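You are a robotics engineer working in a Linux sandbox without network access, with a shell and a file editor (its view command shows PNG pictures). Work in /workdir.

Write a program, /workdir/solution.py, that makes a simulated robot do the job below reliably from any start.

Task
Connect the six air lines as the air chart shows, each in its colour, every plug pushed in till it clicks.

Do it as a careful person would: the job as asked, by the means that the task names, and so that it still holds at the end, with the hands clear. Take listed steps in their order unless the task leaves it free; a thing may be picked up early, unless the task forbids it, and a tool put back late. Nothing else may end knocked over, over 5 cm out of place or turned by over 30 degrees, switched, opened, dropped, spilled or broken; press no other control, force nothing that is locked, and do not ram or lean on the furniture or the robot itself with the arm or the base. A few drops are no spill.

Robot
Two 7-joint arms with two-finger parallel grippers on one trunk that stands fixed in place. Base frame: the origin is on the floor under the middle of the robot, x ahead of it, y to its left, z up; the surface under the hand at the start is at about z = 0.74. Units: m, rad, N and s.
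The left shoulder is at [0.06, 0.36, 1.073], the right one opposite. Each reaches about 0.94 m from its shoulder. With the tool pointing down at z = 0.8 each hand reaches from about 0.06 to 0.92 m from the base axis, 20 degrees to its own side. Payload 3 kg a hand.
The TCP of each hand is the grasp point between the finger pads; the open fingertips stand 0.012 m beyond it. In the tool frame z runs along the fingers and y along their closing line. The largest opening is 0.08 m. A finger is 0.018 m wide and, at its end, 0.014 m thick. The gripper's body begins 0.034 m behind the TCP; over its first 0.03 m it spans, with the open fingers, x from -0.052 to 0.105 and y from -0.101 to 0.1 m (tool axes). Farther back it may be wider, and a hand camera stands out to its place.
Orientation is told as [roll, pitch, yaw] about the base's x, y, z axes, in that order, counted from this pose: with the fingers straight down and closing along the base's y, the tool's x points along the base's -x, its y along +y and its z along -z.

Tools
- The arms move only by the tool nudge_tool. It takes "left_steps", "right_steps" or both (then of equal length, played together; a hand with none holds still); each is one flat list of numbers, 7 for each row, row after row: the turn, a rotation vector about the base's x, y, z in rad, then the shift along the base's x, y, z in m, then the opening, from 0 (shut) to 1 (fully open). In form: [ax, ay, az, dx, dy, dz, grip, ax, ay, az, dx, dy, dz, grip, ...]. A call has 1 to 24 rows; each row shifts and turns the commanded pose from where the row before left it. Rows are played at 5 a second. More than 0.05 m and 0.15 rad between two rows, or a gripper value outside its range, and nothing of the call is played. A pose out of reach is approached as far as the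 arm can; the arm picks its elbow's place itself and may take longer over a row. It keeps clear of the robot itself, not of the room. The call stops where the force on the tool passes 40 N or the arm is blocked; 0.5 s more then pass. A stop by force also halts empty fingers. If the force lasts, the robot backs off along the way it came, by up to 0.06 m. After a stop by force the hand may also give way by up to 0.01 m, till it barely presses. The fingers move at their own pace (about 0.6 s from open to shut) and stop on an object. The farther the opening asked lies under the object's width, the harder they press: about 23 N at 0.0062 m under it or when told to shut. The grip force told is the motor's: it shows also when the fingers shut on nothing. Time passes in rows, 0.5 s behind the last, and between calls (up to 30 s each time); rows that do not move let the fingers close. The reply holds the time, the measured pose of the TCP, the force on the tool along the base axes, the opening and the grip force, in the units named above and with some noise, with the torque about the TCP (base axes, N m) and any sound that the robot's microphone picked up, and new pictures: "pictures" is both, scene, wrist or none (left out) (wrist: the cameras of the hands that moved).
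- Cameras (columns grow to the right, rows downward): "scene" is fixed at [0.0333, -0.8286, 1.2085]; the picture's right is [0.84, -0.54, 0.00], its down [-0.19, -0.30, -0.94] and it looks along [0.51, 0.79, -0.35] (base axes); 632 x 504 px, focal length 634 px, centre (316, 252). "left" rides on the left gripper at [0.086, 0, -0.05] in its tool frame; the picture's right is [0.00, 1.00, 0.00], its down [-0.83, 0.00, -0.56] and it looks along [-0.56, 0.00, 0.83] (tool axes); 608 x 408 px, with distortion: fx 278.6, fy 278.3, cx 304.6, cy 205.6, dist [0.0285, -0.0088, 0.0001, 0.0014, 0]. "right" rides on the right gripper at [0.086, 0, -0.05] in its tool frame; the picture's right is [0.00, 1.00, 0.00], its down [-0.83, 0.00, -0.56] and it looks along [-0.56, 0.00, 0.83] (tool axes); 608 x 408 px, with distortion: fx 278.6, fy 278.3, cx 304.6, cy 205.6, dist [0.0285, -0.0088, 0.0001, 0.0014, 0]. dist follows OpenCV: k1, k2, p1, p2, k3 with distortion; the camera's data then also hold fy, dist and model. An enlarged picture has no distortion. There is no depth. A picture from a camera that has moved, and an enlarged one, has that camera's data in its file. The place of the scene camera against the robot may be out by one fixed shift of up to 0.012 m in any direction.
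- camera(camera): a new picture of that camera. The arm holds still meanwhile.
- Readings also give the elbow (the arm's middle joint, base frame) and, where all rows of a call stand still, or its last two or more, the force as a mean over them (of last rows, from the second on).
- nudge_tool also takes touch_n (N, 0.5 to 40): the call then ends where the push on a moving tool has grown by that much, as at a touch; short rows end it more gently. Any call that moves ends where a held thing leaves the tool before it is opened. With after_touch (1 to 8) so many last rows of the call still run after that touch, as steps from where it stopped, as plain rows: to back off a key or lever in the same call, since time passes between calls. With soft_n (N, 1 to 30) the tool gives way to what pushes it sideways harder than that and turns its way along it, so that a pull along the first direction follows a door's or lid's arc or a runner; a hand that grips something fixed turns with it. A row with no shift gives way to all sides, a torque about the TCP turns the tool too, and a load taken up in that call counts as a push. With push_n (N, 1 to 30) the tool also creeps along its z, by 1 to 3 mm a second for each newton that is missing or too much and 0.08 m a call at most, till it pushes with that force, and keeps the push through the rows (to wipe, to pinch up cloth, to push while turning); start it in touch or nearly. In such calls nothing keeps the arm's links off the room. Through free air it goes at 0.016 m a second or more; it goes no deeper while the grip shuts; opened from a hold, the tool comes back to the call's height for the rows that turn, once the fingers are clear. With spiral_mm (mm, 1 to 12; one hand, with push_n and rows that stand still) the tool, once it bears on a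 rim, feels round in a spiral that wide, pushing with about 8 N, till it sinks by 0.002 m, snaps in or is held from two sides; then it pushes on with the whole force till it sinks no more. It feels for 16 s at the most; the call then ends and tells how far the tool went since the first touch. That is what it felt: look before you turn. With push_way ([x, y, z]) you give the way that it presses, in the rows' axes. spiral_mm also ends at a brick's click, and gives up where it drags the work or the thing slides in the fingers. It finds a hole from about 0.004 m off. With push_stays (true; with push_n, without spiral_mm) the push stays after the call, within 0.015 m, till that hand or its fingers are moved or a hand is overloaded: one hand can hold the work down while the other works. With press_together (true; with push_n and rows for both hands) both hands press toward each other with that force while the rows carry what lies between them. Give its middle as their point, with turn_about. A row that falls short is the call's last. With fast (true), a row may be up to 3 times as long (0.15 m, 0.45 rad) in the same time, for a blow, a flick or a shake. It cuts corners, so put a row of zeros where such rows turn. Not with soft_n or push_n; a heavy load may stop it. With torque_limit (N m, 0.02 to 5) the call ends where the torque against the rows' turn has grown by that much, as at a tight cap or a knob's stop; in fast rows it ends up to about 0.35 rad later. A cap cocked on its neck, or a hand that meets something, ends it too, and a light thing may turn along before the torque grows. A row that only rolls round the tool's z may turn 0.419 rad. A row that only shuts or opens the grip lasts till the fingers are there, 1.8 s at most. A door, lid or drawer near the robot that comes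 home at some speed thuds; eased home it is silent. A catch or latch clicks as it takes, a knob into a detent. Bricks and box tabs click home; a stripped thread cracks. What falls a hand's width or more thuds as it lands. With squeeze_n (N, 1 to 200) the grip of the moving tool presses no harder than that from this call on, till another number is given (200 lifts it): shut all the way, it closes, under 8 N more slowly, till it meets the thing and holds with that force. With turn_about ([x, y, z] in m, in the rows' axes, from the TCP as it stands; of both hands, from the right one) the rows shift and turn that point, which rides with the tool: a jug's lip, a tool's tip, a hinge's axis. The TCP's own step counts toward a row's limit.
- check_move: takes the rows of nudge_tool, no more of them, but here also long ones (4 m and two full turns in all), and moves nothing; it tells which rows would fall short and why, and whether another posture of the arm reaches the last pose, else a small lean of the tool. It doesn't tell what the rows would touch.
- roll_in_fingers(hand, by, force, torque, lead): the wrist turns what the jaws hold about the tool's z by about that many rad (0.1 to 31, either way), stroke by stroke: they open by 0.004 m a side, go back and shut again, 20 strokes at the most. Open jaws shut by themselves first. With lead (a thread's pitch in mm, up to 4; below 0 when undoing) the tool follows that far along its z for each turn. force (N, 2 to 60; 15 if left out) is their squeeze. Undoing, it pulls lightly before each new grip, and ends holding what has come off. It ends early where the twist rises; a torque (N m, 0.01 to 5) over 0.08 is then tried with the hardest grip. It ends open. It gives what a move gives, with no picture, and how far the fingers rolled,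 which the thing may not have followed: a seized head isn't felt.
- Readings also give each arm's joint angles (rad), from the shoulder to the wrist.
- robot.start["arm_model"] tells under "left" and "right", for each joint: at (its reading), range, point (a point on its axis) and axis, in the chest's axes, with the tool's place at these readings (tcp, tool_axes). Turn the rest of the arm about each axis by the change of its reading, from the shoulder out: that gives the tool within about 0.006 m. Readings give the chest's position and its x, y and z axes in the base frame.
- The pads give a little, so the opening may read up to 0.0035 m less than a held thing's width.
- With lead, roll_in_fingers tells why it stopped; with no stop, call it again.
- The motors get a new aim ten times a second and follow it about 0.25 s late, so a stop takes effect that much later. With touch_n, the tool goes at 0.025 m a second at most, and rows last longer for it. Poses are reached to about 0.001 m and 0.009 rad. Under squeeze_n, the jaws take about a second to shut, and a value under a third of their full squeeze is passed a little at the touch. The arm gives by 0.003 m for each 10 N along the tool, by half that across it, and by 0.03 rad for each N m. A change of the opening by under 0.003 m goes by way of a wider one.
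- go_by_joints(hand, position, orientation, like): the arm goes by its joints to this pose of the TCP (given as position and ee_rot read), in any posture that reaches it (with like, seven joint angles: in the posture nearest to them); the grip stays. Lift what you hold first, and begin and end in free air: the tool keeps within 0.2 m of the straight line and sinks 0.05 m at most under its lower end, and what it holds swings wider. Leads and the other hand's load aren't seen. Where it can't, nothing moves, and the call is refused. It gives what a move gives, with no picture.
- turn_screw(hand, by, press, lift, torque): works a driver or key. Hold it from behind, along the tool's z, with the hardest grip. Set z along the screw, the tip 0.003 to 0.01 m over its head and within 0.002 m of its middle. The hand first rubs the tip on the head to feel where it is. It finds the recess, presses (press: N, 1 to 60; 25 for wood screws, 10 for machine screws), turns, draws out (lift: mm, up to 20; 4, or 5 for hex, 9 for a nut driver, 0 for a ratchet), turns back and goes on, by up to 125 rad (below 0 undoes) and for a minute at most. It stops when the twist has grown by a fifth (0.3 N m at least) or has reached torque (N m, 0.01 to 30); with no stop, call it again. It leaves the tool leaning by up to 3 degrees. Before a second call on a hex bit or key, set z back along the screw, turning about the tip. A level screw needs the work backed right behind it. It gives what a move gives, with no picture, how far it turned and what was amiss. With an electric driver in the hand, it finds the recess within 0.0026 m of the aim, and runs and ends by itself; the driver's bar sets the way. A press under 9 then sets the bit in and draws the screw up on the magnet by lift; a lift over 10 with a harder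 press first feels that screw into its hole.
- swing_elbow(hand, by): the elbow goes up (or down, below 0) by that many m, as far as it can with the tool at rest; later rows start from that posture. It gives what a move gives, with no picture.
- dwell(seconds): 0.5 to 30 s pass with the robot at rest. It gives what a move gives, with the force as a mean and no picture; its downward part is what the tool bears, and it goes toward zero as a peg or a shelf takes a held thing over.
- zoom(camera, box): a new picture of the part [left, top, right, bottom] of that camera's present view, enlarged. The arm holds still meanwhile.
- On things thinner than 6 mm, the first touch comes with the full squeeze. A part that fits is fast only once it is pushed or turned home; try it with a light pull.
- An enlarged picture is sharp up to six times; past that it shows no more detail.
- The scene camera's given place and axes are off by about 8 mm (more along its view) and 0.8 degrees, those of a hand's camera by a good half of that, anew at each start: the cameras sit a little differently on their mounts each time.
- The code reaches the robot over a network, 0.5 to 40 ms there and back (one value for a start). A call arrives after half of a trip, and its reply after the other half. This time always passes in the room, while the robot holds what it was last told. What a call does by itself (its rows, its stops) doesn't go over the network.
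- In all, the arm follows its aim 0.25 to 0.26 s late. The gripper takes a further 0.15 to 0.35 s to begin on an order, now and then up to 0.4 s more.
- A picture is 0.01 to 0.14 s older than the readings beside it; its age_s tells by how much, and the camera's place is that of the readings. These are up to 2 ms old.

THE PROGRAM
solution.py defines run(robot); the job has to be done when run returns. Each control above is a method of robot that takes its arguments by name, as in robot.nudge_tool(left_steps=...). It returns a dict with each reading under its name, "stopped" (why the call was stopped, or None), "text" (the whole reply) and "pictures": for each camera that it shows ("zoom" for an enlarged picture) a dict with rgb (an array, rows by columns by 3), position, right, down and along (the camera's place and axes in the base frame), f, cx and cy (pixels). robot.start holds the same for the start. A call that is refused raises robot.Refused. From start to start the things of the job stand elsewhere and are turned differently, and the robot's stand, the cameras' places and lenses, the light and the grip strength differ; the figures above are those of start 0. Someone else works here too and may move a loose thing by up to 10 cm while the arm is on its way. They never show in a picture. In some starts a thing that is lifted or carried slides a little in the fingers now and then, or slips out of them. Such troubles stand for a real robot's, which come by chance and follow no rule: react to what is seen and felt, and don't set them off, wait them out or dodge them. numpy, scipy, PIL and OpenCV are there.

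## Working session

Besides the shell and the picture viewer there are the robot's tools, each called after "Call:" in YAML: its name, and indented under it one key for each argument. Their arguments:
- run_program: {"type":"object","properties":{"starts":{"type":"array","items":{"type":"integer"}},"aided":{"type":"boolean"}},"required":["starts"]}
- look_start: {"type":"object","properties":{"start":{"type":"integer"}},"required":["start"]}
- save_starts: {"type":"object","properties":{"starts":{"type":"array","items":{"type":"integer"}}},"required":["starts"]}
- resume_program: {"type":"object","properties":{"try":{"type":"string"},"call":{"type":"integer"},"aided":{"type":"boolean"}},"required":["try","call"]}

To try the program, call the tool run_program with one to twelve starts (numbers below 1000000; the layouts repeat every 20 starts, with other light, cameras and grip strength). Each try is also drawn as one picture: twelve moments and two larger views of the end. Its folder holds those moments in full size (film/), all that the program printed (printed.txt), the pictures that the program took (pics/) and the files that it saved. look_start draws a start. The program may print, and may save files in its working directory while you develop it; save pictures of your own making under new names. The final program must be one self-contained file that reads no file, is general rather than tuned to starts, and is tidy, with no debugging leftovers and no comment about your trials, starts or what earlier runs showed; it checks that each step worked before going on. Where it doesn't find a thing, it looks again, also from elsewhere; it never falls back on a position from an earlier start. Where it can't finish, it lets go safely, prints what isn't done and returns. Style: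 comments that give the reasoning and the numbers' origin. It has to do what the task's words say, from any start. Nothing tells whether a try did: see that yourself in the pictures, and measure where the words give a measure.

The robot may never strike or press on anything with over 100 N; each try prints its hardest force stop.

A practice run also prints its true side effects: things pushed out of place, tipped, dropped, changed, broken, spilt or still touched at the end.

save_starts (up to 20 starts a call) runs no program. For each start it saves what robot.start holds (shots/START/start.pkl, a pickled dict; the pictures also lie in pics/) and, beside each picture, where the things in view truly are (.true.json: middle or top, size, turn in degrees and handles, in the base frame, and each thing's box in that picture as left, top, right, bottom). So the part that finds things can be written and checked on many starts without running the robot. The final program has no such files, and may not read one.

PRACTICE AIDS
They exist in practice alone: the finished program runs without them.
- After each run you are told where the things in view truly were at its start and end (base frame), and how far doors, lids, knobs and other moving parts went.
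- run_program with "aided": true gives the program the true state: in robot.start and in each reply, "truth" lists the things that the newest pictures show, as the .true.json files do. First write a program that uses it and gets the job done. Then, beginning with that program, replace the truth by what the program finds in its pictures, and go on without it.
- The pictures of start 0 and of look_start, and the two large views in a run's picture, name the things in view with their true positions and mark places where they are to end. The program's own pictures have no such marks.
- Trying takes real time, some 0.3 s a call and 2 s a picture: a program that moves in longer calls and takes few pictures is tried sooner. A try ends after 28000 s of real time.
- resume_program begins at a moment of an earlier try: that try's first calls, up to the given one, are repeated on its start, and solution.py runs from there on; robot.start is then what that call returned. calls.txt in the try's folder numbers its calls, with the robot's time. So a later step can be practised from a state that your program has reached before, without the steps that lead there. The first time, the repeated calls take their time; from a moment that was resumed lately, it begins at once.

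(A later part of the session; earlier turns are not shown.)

View /workdir/runs/033_start236/film.png

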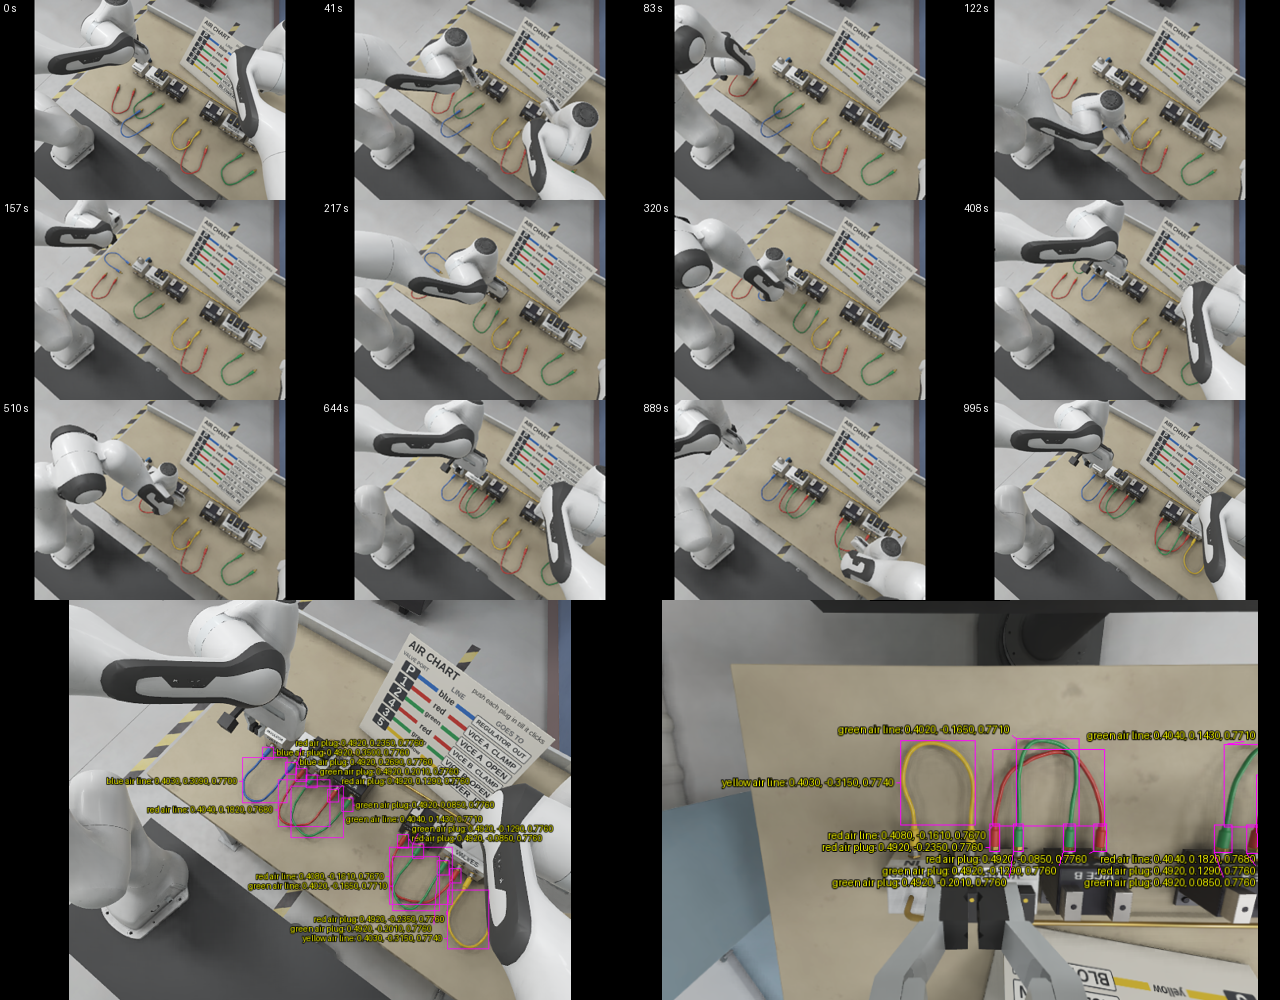

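```bash
cd /workdir; ls runs/033_start236 runs/033_start236/film; ls runs/033_start236/pics | tail -6; tail -3 runs/033_start236/calls.txt | cut -c1-250; for d in runs/033_*; do echo $d $(grep -c -i "snap" $d/calls.txt); done
```

```text
runs/033_start236:
calls.txt
film
film.png
pics
printed.txt
solution.py

runs/033_start236/film:
00_0s.png
01_41s.png
02_83s.png
03_122s.png
04_157s.png
05_217s.png
06_320s.png
07_408s.png
08_510s.png
09_644s.png
10_889s.png
11_995s.png
378_right.json
378_right.png
393_left.json
393_left.png
393_right.json
393_right.png
343 990.8 s nudge_tool
344 992.1 s nudge_tool
345 994.6 s nudge_tool
runs/033_start232 0
runs/033_start233 0
runs/033_start234 0
runs/033_start235 0
runs/033_start236 0
runs/033_start237 0
runs/033_start238 0
runs/033_start239 0
runs/033_start240 0
runs/033_start241 0
runs/033_start246 0
runs/033_start259 0
```

```bash
cd /workdir && cat > dev/ends.py <<'P'
import sys,glob,json,cv2,numpy as np
rows=[]
for d in sorted(glob.glob(f'/workdir/runs/{sys.argv[1]}_*')):
    t=[]
    for side in ('right','left'):
        f=sorted(glob.glob(f'{d}/pics/*_{side}.png'))[-1]; im=cv2.imread(f)
        t.append(im[130:280,225:465] if side=='right' else im[130:280,143:383])
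    t=np.hstack(t); cv2.putText(t,d[-3:],(2,14),0,.5,(0,0,0),1); rows.append(t)
cv2.imwrite('/workdir/v/w.png',np.vstack([np.hstack(rows[i:i+3]) for i in range(0,12,3)]))
P
python dev/ends.py 033
```

```text
(no output)
```

View /workdir/v/w.png

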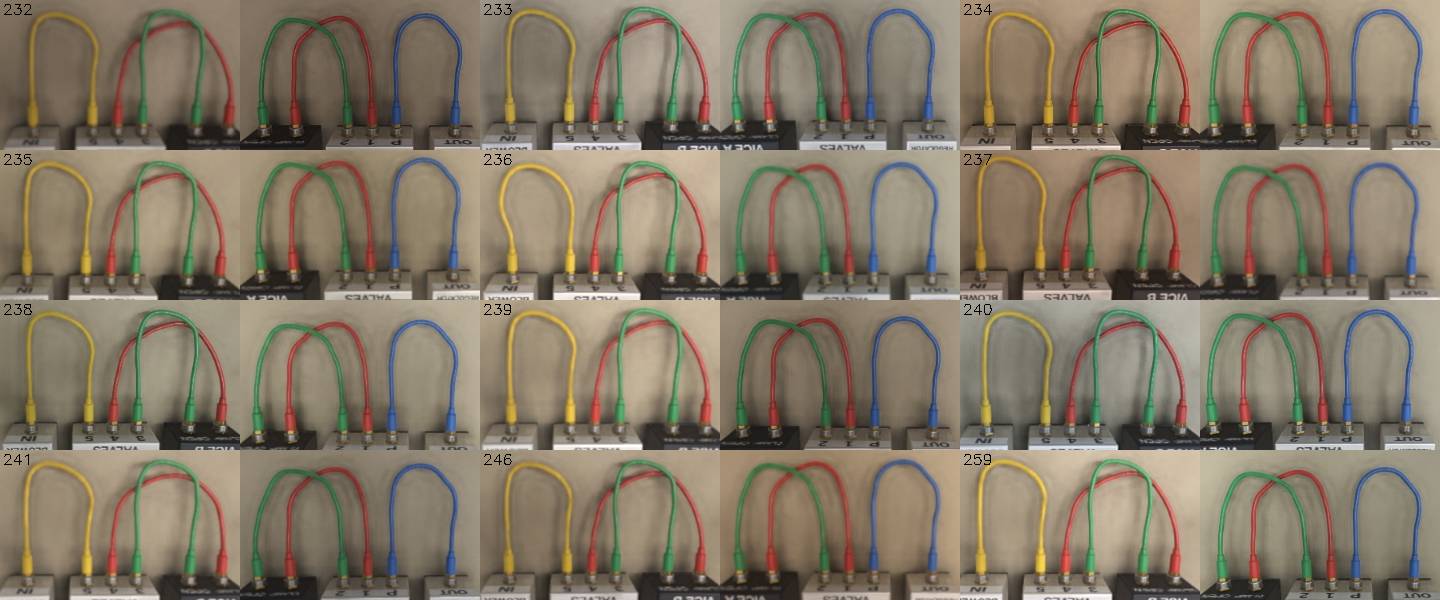

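Call:
run_program:
  starts: [242,243,244,245,247,248,249,250,251,256,261,266]

```text
start 242: the program ran to its end; ended at 805 s after 308 calls; force stops 0; side effects: none; picture: runs/034_start242/film.png
truly, at the start (base frame, m): blue air line middle [0.513, 0.108, 0.744]; blue air plug middle [0.599, 0.16, 0.747], turned -86.0 degrees; blue air plug middle [0.606, 0.07, 0.747], turned -86.0 degrees; red air line middle [0.545, 0.487, 0.744]; red air plug middle [0.641, 0.513, 0.747], turned -102.0 degrees; red air plug middle [0.623, 0.425, 0.747], turned -101.0 degrees; green air line middle [0.43, 0.385, 0.744]; green air plug middle [0.53, 0.397, 0.747], turned -110.0 degrees; green air plug middle [0.499, 0.313, 0.747], turned -110.0 degrees; red air line middle [0.403, -0.057, 0.743]; red air plug middle [0.499, -0.028, 0.748], turned -100.0 degrees; red air plug middle [0.483, -0.118, 0.747], turned -101.0 degrees; green air line middle [0.509, -0.224, 0.744]; green air plug middle [0.59, -0.165, 0.747], turned -81.0 degrees; green air plug middle [0.604, -0.254, 0.747], turned -81.0 degrees; yellow air line middle [0.513, -0.04, 0.744]
truly, at the end (base frame, m): blue air line middle [0.553, 0.36, 0.769]; blue air plug middle [0.642, 0.4, 0.776], turned -90.0 degrees; blue air plug middle [0.642, 0.319, 0.776], turned -90.0 degrees; red air line middle [0.554, 0.233, 0.766]; red air plug middle [0.642, 0.285, 0.776], turned -90.0 degrees; red air plug middle [0.642, 0.179, 0.776], turned -90.0 degrees; green air line middle [0.554, 0.193, 0.77]; green air plug middle [0.642, 0.251, 0.776], turned -90.0 degrees; green air plug middle [0.642, 0.135, 0.776], turned -90.0 degrees; red air line middle [0.558, -0.11, 0.767];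 red air plug middle [0.642, -0.035, 0.776], turned -89.0 degrees; red air plug middle [0.642, -0.185, 0.776], turned -91.0 degrees; green air line middle [0.552, -0.115, 0.771]; green air plug middle [0.642, -0.079, 0.776], turned -90.0 degrees; green air plug middle [0.642, -0.151, 0.776], turned -90.0 degrees; yellow air line middle [0.553, -0.259, 0.769]
All six lines are connected.

start 243: the program ran to its end; ended at 681 s after 274 calls; force stops 0; side effects: none; picture: runs/034_start243/film.png
truly, at the start (base frame, m): blue air line middle [0.376, -0.017, 0.746]; blue air plug middle [0.44, 0.059, 0.747], turned -67.0 degrees; blue air plug middle [0.475, -0.021, 0.747], turned -66.0 degrees; red air line middle [0.439, 0.401, 0.744]; red air plug middle [0.53, 0.441, 0.747], turned -93.0 degrees; red air plug middle [0.526, 0.351, 0.747], turned -93.0 degrees; green air line middle [0.455, 0.246, 0.744]; green air plug middle [0.554, 0.263, 0.747], turned -107.0 degrees; green air plug middle [0.527, 0.177, 0.747], turned -107.0 degrees; red air line middle [0.423, -0.216, 0.744]; red air plug middle [0.522, -0.231, 0.747], turned -126.0 degrees; red air plug middle [0.47, -0.305, 0.747], turned -126.0 degrees; green air line middle [0.465, -0.396, 0.744]; green air plug middle [0.559, -0.359, 0.747], turned -96.0 degrees; green air plug middle [0.55, -0.449, 0.747], turned -96.0 degrees; yellow air line middle [0.475, -0.034, 0.744]
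truly, at the end (base frame, m): blue air line middle [0.503, 0.26, 0.769]; blue air plug middle [0.592, 0.3, 0.776], turned -90.0 degrees; blue air plug middle [0.592, 0.219, 0.776], turned -90.0 degrees; red air line middle [0.504, 0.132, 0.766]; red air plug middle [0.592, 0.185, 0.776], turned -90.0 degrees; red air plug middle [0.592, 0.079, 0.776], turned -90.0 degrees; green air line middle [0.504, 0.093, 0.769]; green air plug middle [0.592, 0.151, 0.776], turned -90.0 degrees; green air plug middle [0.592, 0.035, 0.776], turned -90.0 degrees; red air line middle [0.508, -0.21, 0.768]; red air plug middle [0.592, -0.135, 0.776], turned -89.0 degrees; red air plug middle [0.592, -0.285, 0.776], turned -90.0 degrees; green air line middle [0.502, -0.215, 0.771]; green air plug middle [0.592, -0.179, 0.776], turned -90.0 degrees; green air plug middle [0.592, -0.251, 0.776], turned -90.0 degrees; yellow air line middle [0.503, -0.359, 0.769]
All six lines are connected.

start 244: the program ran to its end; ended at 812 s after 309 calls; force stops 0; side effects: none; picture: runs/034_start244/film.png
truly, at the start (base frame, m): blue air line middle [0.392, 0.096, 0.743]; blue air plug middle [0.479, 0.147, 0.747], turned -86.0 degrees; blue air plug middle [0.484, 0.057, 0.747], turned -86.0 degrees; red air line middle [0.538, 0.354, 0.744]; red air plug middle [0.636, 0.373, 0.747], turned -106.0 degrees; red air plug middle [0.612, 0.287, 0.747], turned -106.0 degrees; green air line middle [0.522, 0.129, 0.75]; green air plug middle [0.618, 0.154, 0.747], turned -102.0 degrees; green air plug middle [0.599, 0.066, 0.747], turned -102.0 degrees; red air line middle [0.505, -0.162, 0.751]; red air plug middle [0.576, -0.222, 0.748], turned -158.0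 degrees; red air plug middle [0.516, -0.259, 0.747], turned -148.0 degrees; green air line middle [0.417, -0.371, 0.744]; green air plug middle [0.513, -0.341, 0.747], turned -100.0 degrees; green air plug middle [0.498, -0.43, 0.747], turned -100.0 degrees; yellow air line middle [0.492, -0.13, 0.744]
truly, at the end (base frame, m): blue air line middle [0.553, 0.26, 0.771]; blue air plug middle [0.642, 0.3, 0.776], turned -90.0 degrees; blue air plug middle [0.642, 0.219, 0.776], turned -90.0 degrees; red air line middle [0.554, 0.133, 0.77]; red air plug middle [0.642, 0.185, 0.776], turned -90.0 degrees; red air plug middle [0.642, 0.079, 0.776], turned -90.0 degrees; green air line middle [0.555, 0.093, 0.775]; green air plug middle [0.642, 0.151, 0.776], turned -90.0 degrees; green air plug middle [0.642, 0.035, 0.776], turned -90.0 degrees; red air line middle [0.558, -0.211, 0.767]; red air plug middle [0.642, -0.135, 0.776], turned -89.0 degrees; red air plug middle [0.642, -0.285, 0.776], turned -91.0 degrees; green air line middle [0.552, -0.215, 0.771]; green air plug middle [0.642, -0.179, 0.776], turned -90.0 degrees; green air plug middle [0.642, -0.251, 0.776], turned -90.0 degrees; yellow air line middle [0.553, -0.359, 0.769]
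All six lines are connected.

start 245: the program ran to its end; ended at 693 s after 273 calls; force stops 0; side effects: none; picture: runs/034_start245/film.png
truly, at the start (base frame, m): blue air line middle [0.318, 0.029, 0.744]; blue air plug middle [0.401, 0.084, 0.747], turned -83.0 degrees; blue air plug middle [0.412, -0.006, 0.747], turned -83.0 degrees; red air line middle [0.406, 0.384, 0.744]; red air plug middle [0.506, 0.378, 0.747], turned -120.0 degrees; red air plug middle [0.461, 0.3, 0.747], turned -120.0 degrees; green air line middle [0.396, 0.186, 0.744]; green air plug middle [0.479, 0.242, 0.747], turned -83.0 degrees; green air plug middle [0.49, 0.152, 0.747], turned -83.0 degrees; red air line middle [0.365, -0.222, 0.744]; red air plug middle [0.452, -0.174, 0.747], turned -88.0 degrees; red air plug middle [0.455, -0.264, 0.747], turned -88.0 degrees; green air line middle [0.413, -0.494, 0.744]; green air plug middle [0.492, -0.432, 0.747], turned -79.0 degrees; green air plug middle [0.509, -0.521, 0.747], turned -79.0 degrees; yellow air line middle [0.434, -0.114, 0.744]
truly, at the end (base frame, m): blue air line middle [0.453, 0.21, 0.77]; blue air plug middle [0.542, 0.25, 0.776], turned -90.0 degrees; blue air plug middle [0.542, 0.169, 0.776], turned -90.0 degrees; red air line middle [0.454, 0.082, 0.768]; red air plug middle [0.542, 0.135, 0.776], turned -90.0 degrees; red air plug middle [0.542, 0.029, 0.776], turned -90.0 degrees; green air line middle [0.454, 0.043, 0.77]; green air plug middle [0.542, 0.101, 0.776], turned -90.0 degrees; green air plug middle [0.542, -0.015, 0.776], turned -90.0 degrees; red air line middle [0.458, -0.26, 0.768]; red air plug middle [0.542, -0.185, 0.776], turned -90.0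 degrees; red air plug middle [0.542, -0.335, 0.776], turned -90.0 degrees; green air line middle [0.452, -0.265, 0.771]; green air plug middle [0.542, -0.229, 0.776], turned -90.0 degrees; green air plug middle [0.542, -0.301, 0.776], turned -90.0 degrees; yellow air line middle [0.453, -0.409, 0.769]
All six lines are connected.

start 247: the program ran to its end; ended at 691 s after 276 calls; force stops 0; side effects: none; picture: runs/034_start247/film.png
truly, at the start (base frame, m): blue air line middle [0.432, 0.138, 0.744]; blue air plug middle [0.526, 0.17, 0.747], turned -98.0 degrees; blue air plug middle [0.514, 0.081, 0.747], turned -98.0 degrees; red air line middle [0.593, 0.538, 0.744]; red air plug middle [0.691, 0.553, 0.747], turned -108.0 degrees; red air plug middle [0.664, 0.467, 0.747], turned -108.0 degrees; green air line middle [0.51, 0.258, 0.744]; green air plug middle [0.596, 0.309, 0.747], turned -86.0 degrees; green air plug middle [0.602, 0.219, 0.747], turned -86.0 degrees; red air line middle [0.464, -0.094, 0.744]; red air plug middle [0.535, -0.025, 0.747], turned -73.0 degrees; red air plug middle [0.562, -0.111, 0.747], turned -72.0 degrees; green air line middle [0.392, -0.229, 0.741]; green air plug middle [0.491, -0.236, 0.747], turned -121.0 degrees; green air plug middle [0.445, -0.313, 0.747], turned -120.0 degrees; yellow air line middle [0.53, 0.108, 0.748]
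truly, at the end (base frame, m): blue air line middle [0.553, 0.36, 0.769]; blue air plug middle [0.642, 0.4, 0.776], turned -90.0 degrees; blue air plug middle [0.642, 0.319, 0.776], turned -90.0 degrees; red air line middle [0.554, 0.233, 0.766]; red air plug middle [0.642, 0.285, 0.776], turned -90.0 degrees; red air plug middle [0.642, 0.179, 0.776], turned -90.0 degrees; green air line middle [0.554, 0.193, 0.769]; green air plug middle [0.642, 0.251, 0.776], turned -90.0 degrees; green air plug middle [0.642, 0.135, 0.776], turned -90.0 degrees; red air line middle [0.558, -0.111, 0.768]; red air plug middle [0.642, -0.035, 0.776], turned -89.0 degrees; red air plug middle [0.642, -0.185, 0.776], turned -90.0 degrees; green air line middle [0.552, -0.115, 0.771]; green air plug middle [0.642, -0.079, 0.776], turned -90.0 degrees; green air plug middle [0.642, -0.151, 0.776], turned -90.0 degrees; yellow air line middle [0.553, -0.26, 0.775]
All six lines are connected.

start 248: the program ran to its end; ended at 740 s after 291 calls; force stops 0; side effects: none; picture: runs/034_start248/film.png
truly, at the start (base frame, m): blue air line middle [0.434, 0.019, 0.744]; blue air plug middle [0.488, 0.103, 0.747], turned -59.0 degrees; blue air plug middle [0.534, 0.026, 0.747], turned -59.0 degrees; red air line middle [0.511, 0.453, 0.744]; red air plug middle [0.611, 0.451, 0.747], turned -118.0 degrees; red air plug middle [0.569, 0.371, 0.747], turned -118.0 degrees; green air line middle [0.442, 0.254, 0.744]; green air plug middle [0.5, 0.336, 0.747], turned -62.0 degrees; green air plug middle [0.542, 0.256, 0.747], turned -62.0 degrees; red air line middle [0.45, -0.242, 0.744]; red air plug middle [0.508, -0.161, 0.747], turned -62.0 degrees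; red air plug middle [0.55, -0.241, 0.747], turned -62.0 degrees; green air line middle [0.49, -0.334, 0.744]; green air plug middle [0.59, -0.328, 0.747], turned -114.0 degrees; green air plug middle [0.554, -0.41, 0.747], turned -114.0 degrees; yellow air line middle [0.521, 0.057, 0.749]
truly, at the end (base frame, m): blue air line middle [0.553, 0.311, 0.769]; blue air plug middle [0.642, 0.35, 0.776], turned -90.0 degrees; blue air plug middle [0.642, 0.269, 0.776], turned -91.0 degrees; red air line middle [0.554, 0.183, 0.768]; red air plug middle [0.642, 0.235, 0.776], turned -91.0 degrees; red air plug middle [0.642, 0.129, 0.776], turned -90.0 degrees; green air line middle [0.554, 0.144, 0.77]; green air plug middle [0.642, 0.201, 0.776], turned -90.0 degrees; green air plug middle [0.642, 0.085, 0.776], turned -91.0 degrees; red air line middle [0.558, -0.161, 0.767]; red air plug middle [0.642, -0.085, 0.776], turned -89.0 degrees; red air plug middle [0.642, -0.235, 0.776], turned -90.0 degrees; green air line middle [0.552, -0.165, 0.771]; green air plug middle [0.642, -0.129, 0.776], turned -90.0 degrees; green air plug middle [0.642, -0.201, 0.776], turned -90.0 degrees; yellow air line middle [0.553, -0.315, 0.776]
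All six lines are connected.

start 249: the program ran to its end; ended at 754 s after 293 calls; force stops 0; side effects: none; picture: runs/034_start249/film.png
truly, at the start (base frame, m): blue air line middle [0.489, -0.066, 0.744]; blue air plug middle [0.565, -0.002, 0.747], turned -77.0 degrees; blue air plug middle [0.586, -0.09, 0.747], turned -77.0 degrees; red air line middle [0.634, 0.403, 0.744]; red air plug middle [0.733, 0.414, 0.747], turned -110.0 degrees; red air plug middle [0.703, 0.329, 0.747], turned -110.0 degrees; green air line middle [0.461, 0.198, 0.744]; green air plug middle [0.553, 0.236, 0.747], turned -94.0 degrees; green air plug middle [0.546, 0.146, 0.747], turned -94.0 degrees; red air line middle [0.463, -0.333, 0.744]; red air plug middle [0.527, -0.257, 0.747], turned -67.0 degrees; red air plug middle [0.563, -0.339, 0.747], turned -66.0 degrees; green air line middle [0.495, -0.435, 0.744]; green air plug middle [0.586, -0.393, 0.747], turned -92.0 degrees; green air plug middle [0.582, -0.483, 0.747], turned -92.0 degrees; yellow air line middle [0.556, -0.168, 0.744]
truly, at the end (base frame, m): blue air line middle [0.603, 0.21, 0.77]; blue air plug middle [0.692, 0.25, 0.776], turned -90.0 degrees; blue air plug middle [0.692, 0.169, 0.776], turned -91.0 degrees; red air line middle [0.604, 0.082, 0.767]; red air plug middle [0.692, 0.135, 0.776], turned -90.0 degrees; red air plug middle [0.692, 0.029, 0.776], turned -90.0 degrees; green air line middle [0.604, 0.043, 0.769]; green air plug middle [0.692, 0.101, 0.776], turned -90.0 degrees; green air plug middle [0.692, -0.015, 0.776], turned -90.0 degrees; red air line middle [0.608, -0.26, 0.768]; red air plug middle [0.692, -0.185, 0.776], turned -89.0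 degrees; red air plug middle [0.692, -0.335, 0.776], turned -91.0 degrees; green air line middle [0.602, -0.265, 0.771]; green air plug middle [0.692, -0.229, 0.776], turned -90.0 degrees; green air plug middle [0.692, -0.301, 0.776], turned -90.0 degrees; yellow air line middle [0.603, -0.409, 0.77]
All six lines are connected.

start 250: the program ran to its end; ended at 880 s after 337 calls; force stops 0; side effects: none; picture: runs/034_start250/film.png
truly, at the start (base frame, m): blue air line middle [0.326, 0.041, 0.745]; blue air plug middle [0.42, 0.073, 0.747], turned -98.0 degrees; blue air plug middle [0.41, -0.007, 0.747], turned -92.0 degrees; red air line middle [0.451, 0.424, 0.744]; red air plug middle [0.55, 0.411, 0.747], turned -124.0 degrees; red air plug middle [0.5, 0.336, 0.747], turned -124.0 degrees; green air line middle [0.422, 0.106, 0.744]; green air plug middle [0.517, 0.142, 0.747], turned -96.0 degrees; green air plug middle [0.504, 0.052, 0.747], turned -96.0 degrees; red air line middle [0.406, -0.186, 0.744]; red air plug middle [0.482, -0.121, 0.747], turned -76.0 degrees; red air plug middle [0.504, -0.208, 0.747], turned -76.0 degrees; green air line middle [0.353, -0.415, 0.744]; green air plug middle [0.448, -0.382, 0.747], turned -98.0 degrees; green air plug middle [0.435, -0.472, 0.747], turned -98.0 degrees; yellow air line middle [0.356, -0.108, 0.746]
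truly, at the end (base frame, m): blue air line middle [0.453, 0.259, 0.77]; blue air plug middle [0.542, 0.3, 0.776], turned -90.0 degrees; blue air plug middle [0.542, 0.219, 0.776], turned -90.0 degrees; red air line middle [0.454, 0.132, 0.767]; red air plug middle [0.542, 0.185, 0.776], turned -90.0 degrees; red air plug middle [0.542, 0.079, 0.776], turned -89.0 degrees; green air line middle [0.454, 0.093, 0.77]; green air plug middle [0.542, 0.151, 0.776], turned -90.0 degrees; green air plug middle [0.542, 0.035, 0.776], turned -90.0 degrees; red air line middle [0.458, -0.21, 0.767]; red air plug middle [0.542, -0.135, 0.776], turned -89.0 degrees; red air plug middle [0.542, -0.285, 0.776], turned -91.0 degrees; green air line middle [0.452, -0.215, 0.77]; green air plug middle [0.542, -0.179, 0.776], turned -90.0 degrees; green air plug middle [0.542, -0.251, 0.776], turned -90.0 degrees; yellow air line middle [0.453, -0.359, 0.768]
Trying again: the hand came down on something beside the green line.
All six lines are connected.

start 251: the program ran to its end; ended at 734 s after 290 calls; force stops 0; side effects: none; picture: runs/034_start251/film.png
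truly, at the start (base frame, m): blue air line middle [0.353, 0.103, 0.744]; blue air plug middle [0.453, 0.097, 0.747], turned -121.0 degrees; blue air plug middle [0.407, 0.019, 0.747], turned -120.0 degrees; red air line middle [0.401, 0.245, 0.744]; red air plug middle [0.48, 0.305, 0.747], turned -79.0 degrees; red air plug middle [0.498, 0.217, 0.747], turned -80.0 degrees; green air line middle [0.426, 0.218, 0.746]; green air plug middle [0.51, 0.27, 0.747], turned -86.0 degrees; green air plug middle [0.521, 0.181, 0.747], turned -86.0 degrees; red air line middle [0.409, -0.199, 0.744]; red air plug middle [0.501, -0.161, 0.747], turned -94.0 degrees; red air plug middle [0.494, -0.25, 0.747], turned -94.0 degrees; green air line middle [0.338, -0.401, 0.744]; green air plug middle [0.414, -0.335, 0.747], turned -76.0 degrees; green air plug middle [0.436, -0.422, 0.747], turned -76.0 degrees; yellow air line middle [0.421, -0.034, 0.75]
truly, at the end (base frame, m): blue air line middle [0.453, 0.31, 0.769]; blue air plug middle [0.542, 0.35, 0.776], turned -90.0 degrees; blue air plug middle [0.542, 0.269, 0.776], turned -90.0 degrees; red air line middle [0.454, 0.182, 0.767]; red air plug middle [0.542, 0.235, 0.776], turned -90.0 degrees; red air plug middle [0.542, 0.129, 0.776], turned -90.0 degrees; green air line middle [0.454, 0.143, 0.77]; green air plug middle [0.542, 0.201, 0.776], turned -89.0 degrees; green air plug middle [0.542, 0.085, 0.776], turned -90.0 degrees; red air line middle [0.458, -0.16, 0.767]; red air plug middle [0.542, -0.085, 0.776], turned -89.0 degrees; red air plug middle [0.542, -0.235, 0.776], turned -91.0 degrees; green air line middle [0.452, -0.165, 0.771]; green air plug middle [0.542, -0.129, 0.776], turned -90.0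 degrees; green air plug middle [0.542, -0.201, 0.776], turned -90.0 degrees; yellow air line middle [0.453, -0.316, 0.777]
All six lines are connected.

start 256: the program ran to its end; ended at 1002 s after 345 calls; force stops 0; side effects: none; picture: runs/034_start256/film.png
truly, at the start (base frame, m): blue air line middle [0.251, 0.19, 0.744]; blue air plug middle [0.349, 0.206, 0.748], turned -108.0 degrees; blue air plug middle [0.322, 0.119, 0.747], turned -109.0 degrees; red air line middle [0.32, 0.312, 0.744]; red air plug middle [0.389, 0.385, 0.747], turned -70.0 degrees; red air plug middle [0.42, 0.3, 0.747], turned -70.0 degrees; green air line middle [0.368, 0.2, 0.744]; green air plug middle [0.467, 0.218, 0.747], turned -107.0 degrees; green air plug middle [0.44, 0.131, 0.747], turned -107.0 degrees; red air line middle [0.284, -0.157, 0.744]; red air plug middle [0.363, -0.095, 0.747], turned -78.0 degrees; red air plug middle [0.381, -0.183, 0.747], turned -78.0 degrees; green air line middle [0.357, -0.339, 0.744]; green air plug middle [0.457, -0.333, 0.747], turned -114.0 degrees; green air plug middle [0.42, -0.416, 0.747], turned -114.0 degrees; yellow air line middle [0.352, -0.053, 0.748]
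truly, at the end (base frame, m): blue air line middle [0.403, 0.31, 0.77]; blue air plug middle [0.492, 0.35, 0.776], turned -90.0 degrees; blue air plug middle [0.492, 0.269, 0.776], turned -91.0 degrees; red air line middle [0.404, 0.183, 0.768]; red air plug middle [0.492, 0.235, 0.776], turned -90.0 degrees; red air plug middle [0.492, 0.129, 0.776], turned -90.0 degrees; green air line middle [0.404, 0.143, 0.77]; green air plug middle [0.492, 0.201, 0.776], turned -90.0 degrees; green air plug middle [0.492, 0.085, 0.776], turned -90.0 degrees; red air line middle [0.408, -0.16, 0.768]; red air plug middle [0.492, -0.085, 0.776], turned -89.0 degrees; red air plug middle [0.492, -0.235, 0.776], turned -91.0 degrees; green air line middle [0.402, -0.165, 0.771]; green air plug middle [0.492, -0.129, 0.776], turned -90.0 degrees; green air plug middle [0.492, -0.201, 0.776], turned -90.0 degrees; yellow air line middle [0.403, -0.314, 0.773]
All six lines are connected.

start 261: the program ran to its end; ended at 795 s after 310 calls; force stops 0; side effects: none; picture: runs/034_start261/film.png
truly, at the start (base frame, m): blue air line middle [0.42, 0.014, 0.748]; blue air plug middle [0.473, 0.094, 0.747], turned -59.0 degrees; blue air plug middle [0.508, 0.042, 0.747], turned -45.0 degrees; red air line middle [0.437, 0.398, 0.744]; red air plug middle [0.503, 0.473, 0.747], turned -68.0 degrees; red air plug middle [0.537, 0.39, 0.747], turned -68.0 degrees; green air line middle [0.458, 0.166, 0.744]; green air plug middle [0.507, 0.25, 0.747], turned -55.0 degrees; green air plug middle [0.56, 0.177, 0.747], turned -55.0 degrees; red air line middle [0.434, -0.097, 0.748]; red air plug middle [0.531, -0.069, 0.747], turned -101.0 degrees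; red air plug middle [0.511, -0.158, 0.747], turned -101.0 degrees; green air line middle [0.352, -0.258, 0.743]; green air plug middle [0.44, -0.211, 0.747], turned -89.0 degrees; green air plug middle [0.442, -0.301, 0.747], turned -89.0 degrees; yellow air line middle [0.362, -0.051, 0.745]
truly, at the end (base frame, m): blue air line middle [0.503, 0.309, 0.769]; blue air plug middle [0.592, 0.35, 0.776], turned -90.0 degrees; blue air plug middle [0.592, 0.269, 0.776], turned -90.0 degrees; red air line middle [0.504, 0.182, 0.768]; red air plug middle [0.592, 0.235, 0.776], turned -90.0 degrees; red air plug middle [0.592, 0.129, 0.776], turned -90.0 degrees; green air line middle [0.504, 0.146, 0.771]; green air plug middle [0.592, 0.201, 0.776], turned -90.0 degrees; green air plug middle [0.592, 0.085, 0.776], turned -90.0 degrees; red air line middle [0.508, -0.16, 0.771]; red air plug middle [0.592, -0.085, 0.776], turned -89.0 degrees; red air plug middle [0.592, -0.235, 0.776], turned -91.0 degrees; green air line middle [0.502, -0.164, 0.775]; green air plug middle [0.592, -0.129, 0.776], turned -90.0 degrees; green air plug middle [0.592, -0.201, 0.776], turned -90.0 degrees; yellow air line middle [0.503, -0.309, 0.769]
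All six lines are connected.

start 266: the program ran to its end; ended at 823 s after 321 calls; force stops 0; side effects: none; picture: runs/034_start266/film.png
truly, at the start (base frame, m): blue air line middle [0.279, 0.044, 0.746]; blue air plug middle [0.371, 0.062, 0.747], turned -105.0 degrees; blue air plug middle [0.365, 0.011, 0.747], turned -84.0 degrees; red air line middle [0.381, 0.288, 0.744]; red air plug middle [0.48, 0.302, 0.747], turned -109.0 degrees; red air plug middle [0.452, 0.217, 0.747], turned -109.0 degrees; green air line middle [0.329, 0.095, 0.744]; green air plug middle [0.421, 0.134, 0.747], turned -94.0 degrees; green air plug middle [0.415, 0.044, 0.747], turned -94.0 degrees; red air line middle [0.319, -0.342, 0.744]; red air plug middle [0.373, -0.258, 0.747], turned -59.0 degrees; red air plug middle [0.419, -0.335, 0.747], turned -59.0 degrees; green air line middle [0.301, -0.49, 0.744]; green air plug middle [0.357, -0.407, 0.747], turned -61.0 degrees; green air plug middle [0.4, -0.486, 0.747], turned -61.0 degrees; yellow air line middle [0.406, -0.069, 0.744]
truly, at the end (base frame, m): blue air line middle [0.403, 0.21, 0.769]; blue air plug middle [0.492, 0.25, 0.776], turned -90.0 degrees; blue air plug middle [0.492, 0.169, 0.776], turned -89.0 degrees; red air line middle [0.404, 0.082, 0.768]; red air plug middle [0.492, 0.135, 0.776], turned -90.0 degrees; red air plug middle [0.492, 0.029, 0.776], turned -90.0 degrees; green air line middle [0.404, 0.043, 0.77]; green air plug middle [0.492, 0.101, 0.776], turned -90.0 degrees; green air plug middle [0.492, -0.015, 0.776], turned -90.0 degrees; red air line middle [0.408, -0.261, 0.767]; red air plug middle [0.492, -0.185, 0.776], turned -89.0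 degrees; red air plug middle [0.492, -0.335, 0.776], turned -91.0 degrees; green air line middle [0.402, -0.265, 0.771]; green air plug middle [0.492, -0.229, 0.776], turned -90.0 degrees; green air plug middle [0.492, -0.301, 0.776], turned -90.0 degrees; yellow air line middle [0.402, -0.409, 0.77]
All six lines are connected.
```

```bash
cd /workdir; python dev/ends.py 034; md5sum solution.py runs/034_start250/solution.py; cat runs/03[34]_*/printed.txt | sort | uniq -c
```

```text
52d7c61f82d4a67d4fcac8e44f978fe7  solution.py
52d7c61f82d4a67d4fcac8e44f978fe7  runs/034_start250/solution.py
     24 All six lines are connected.
      1 Trying again: the hand came down on something beside the green line.
```

View /workdir/v/w.png

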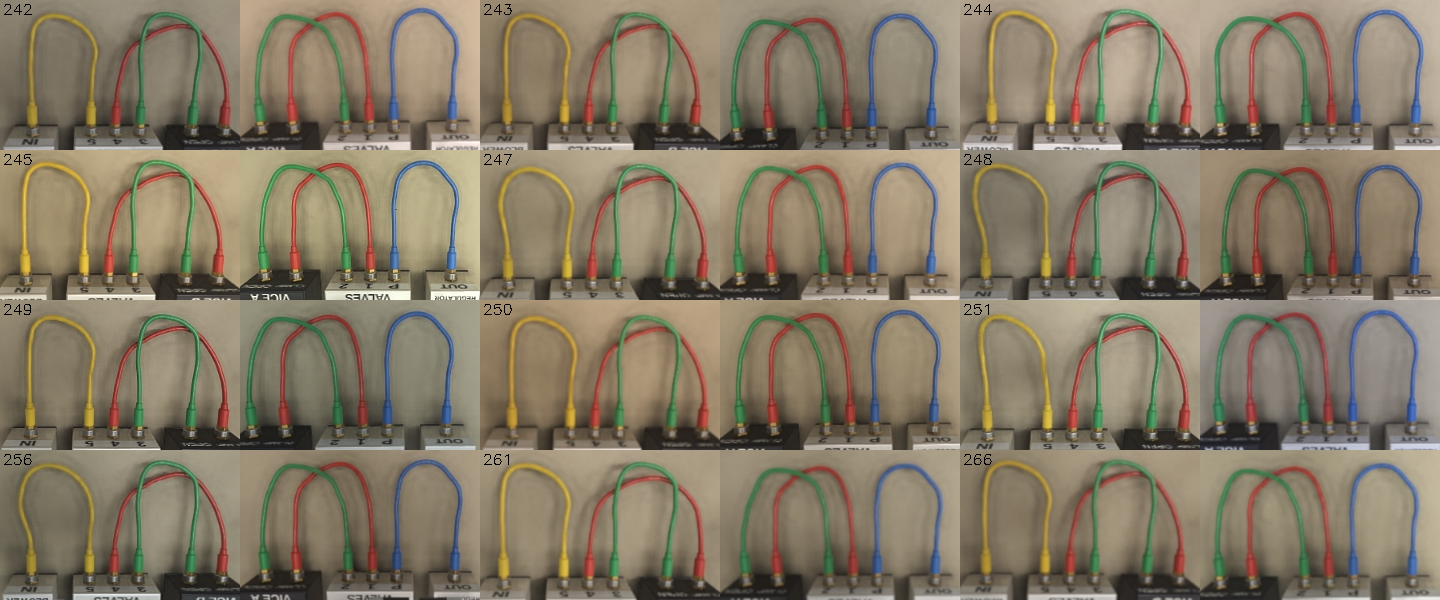

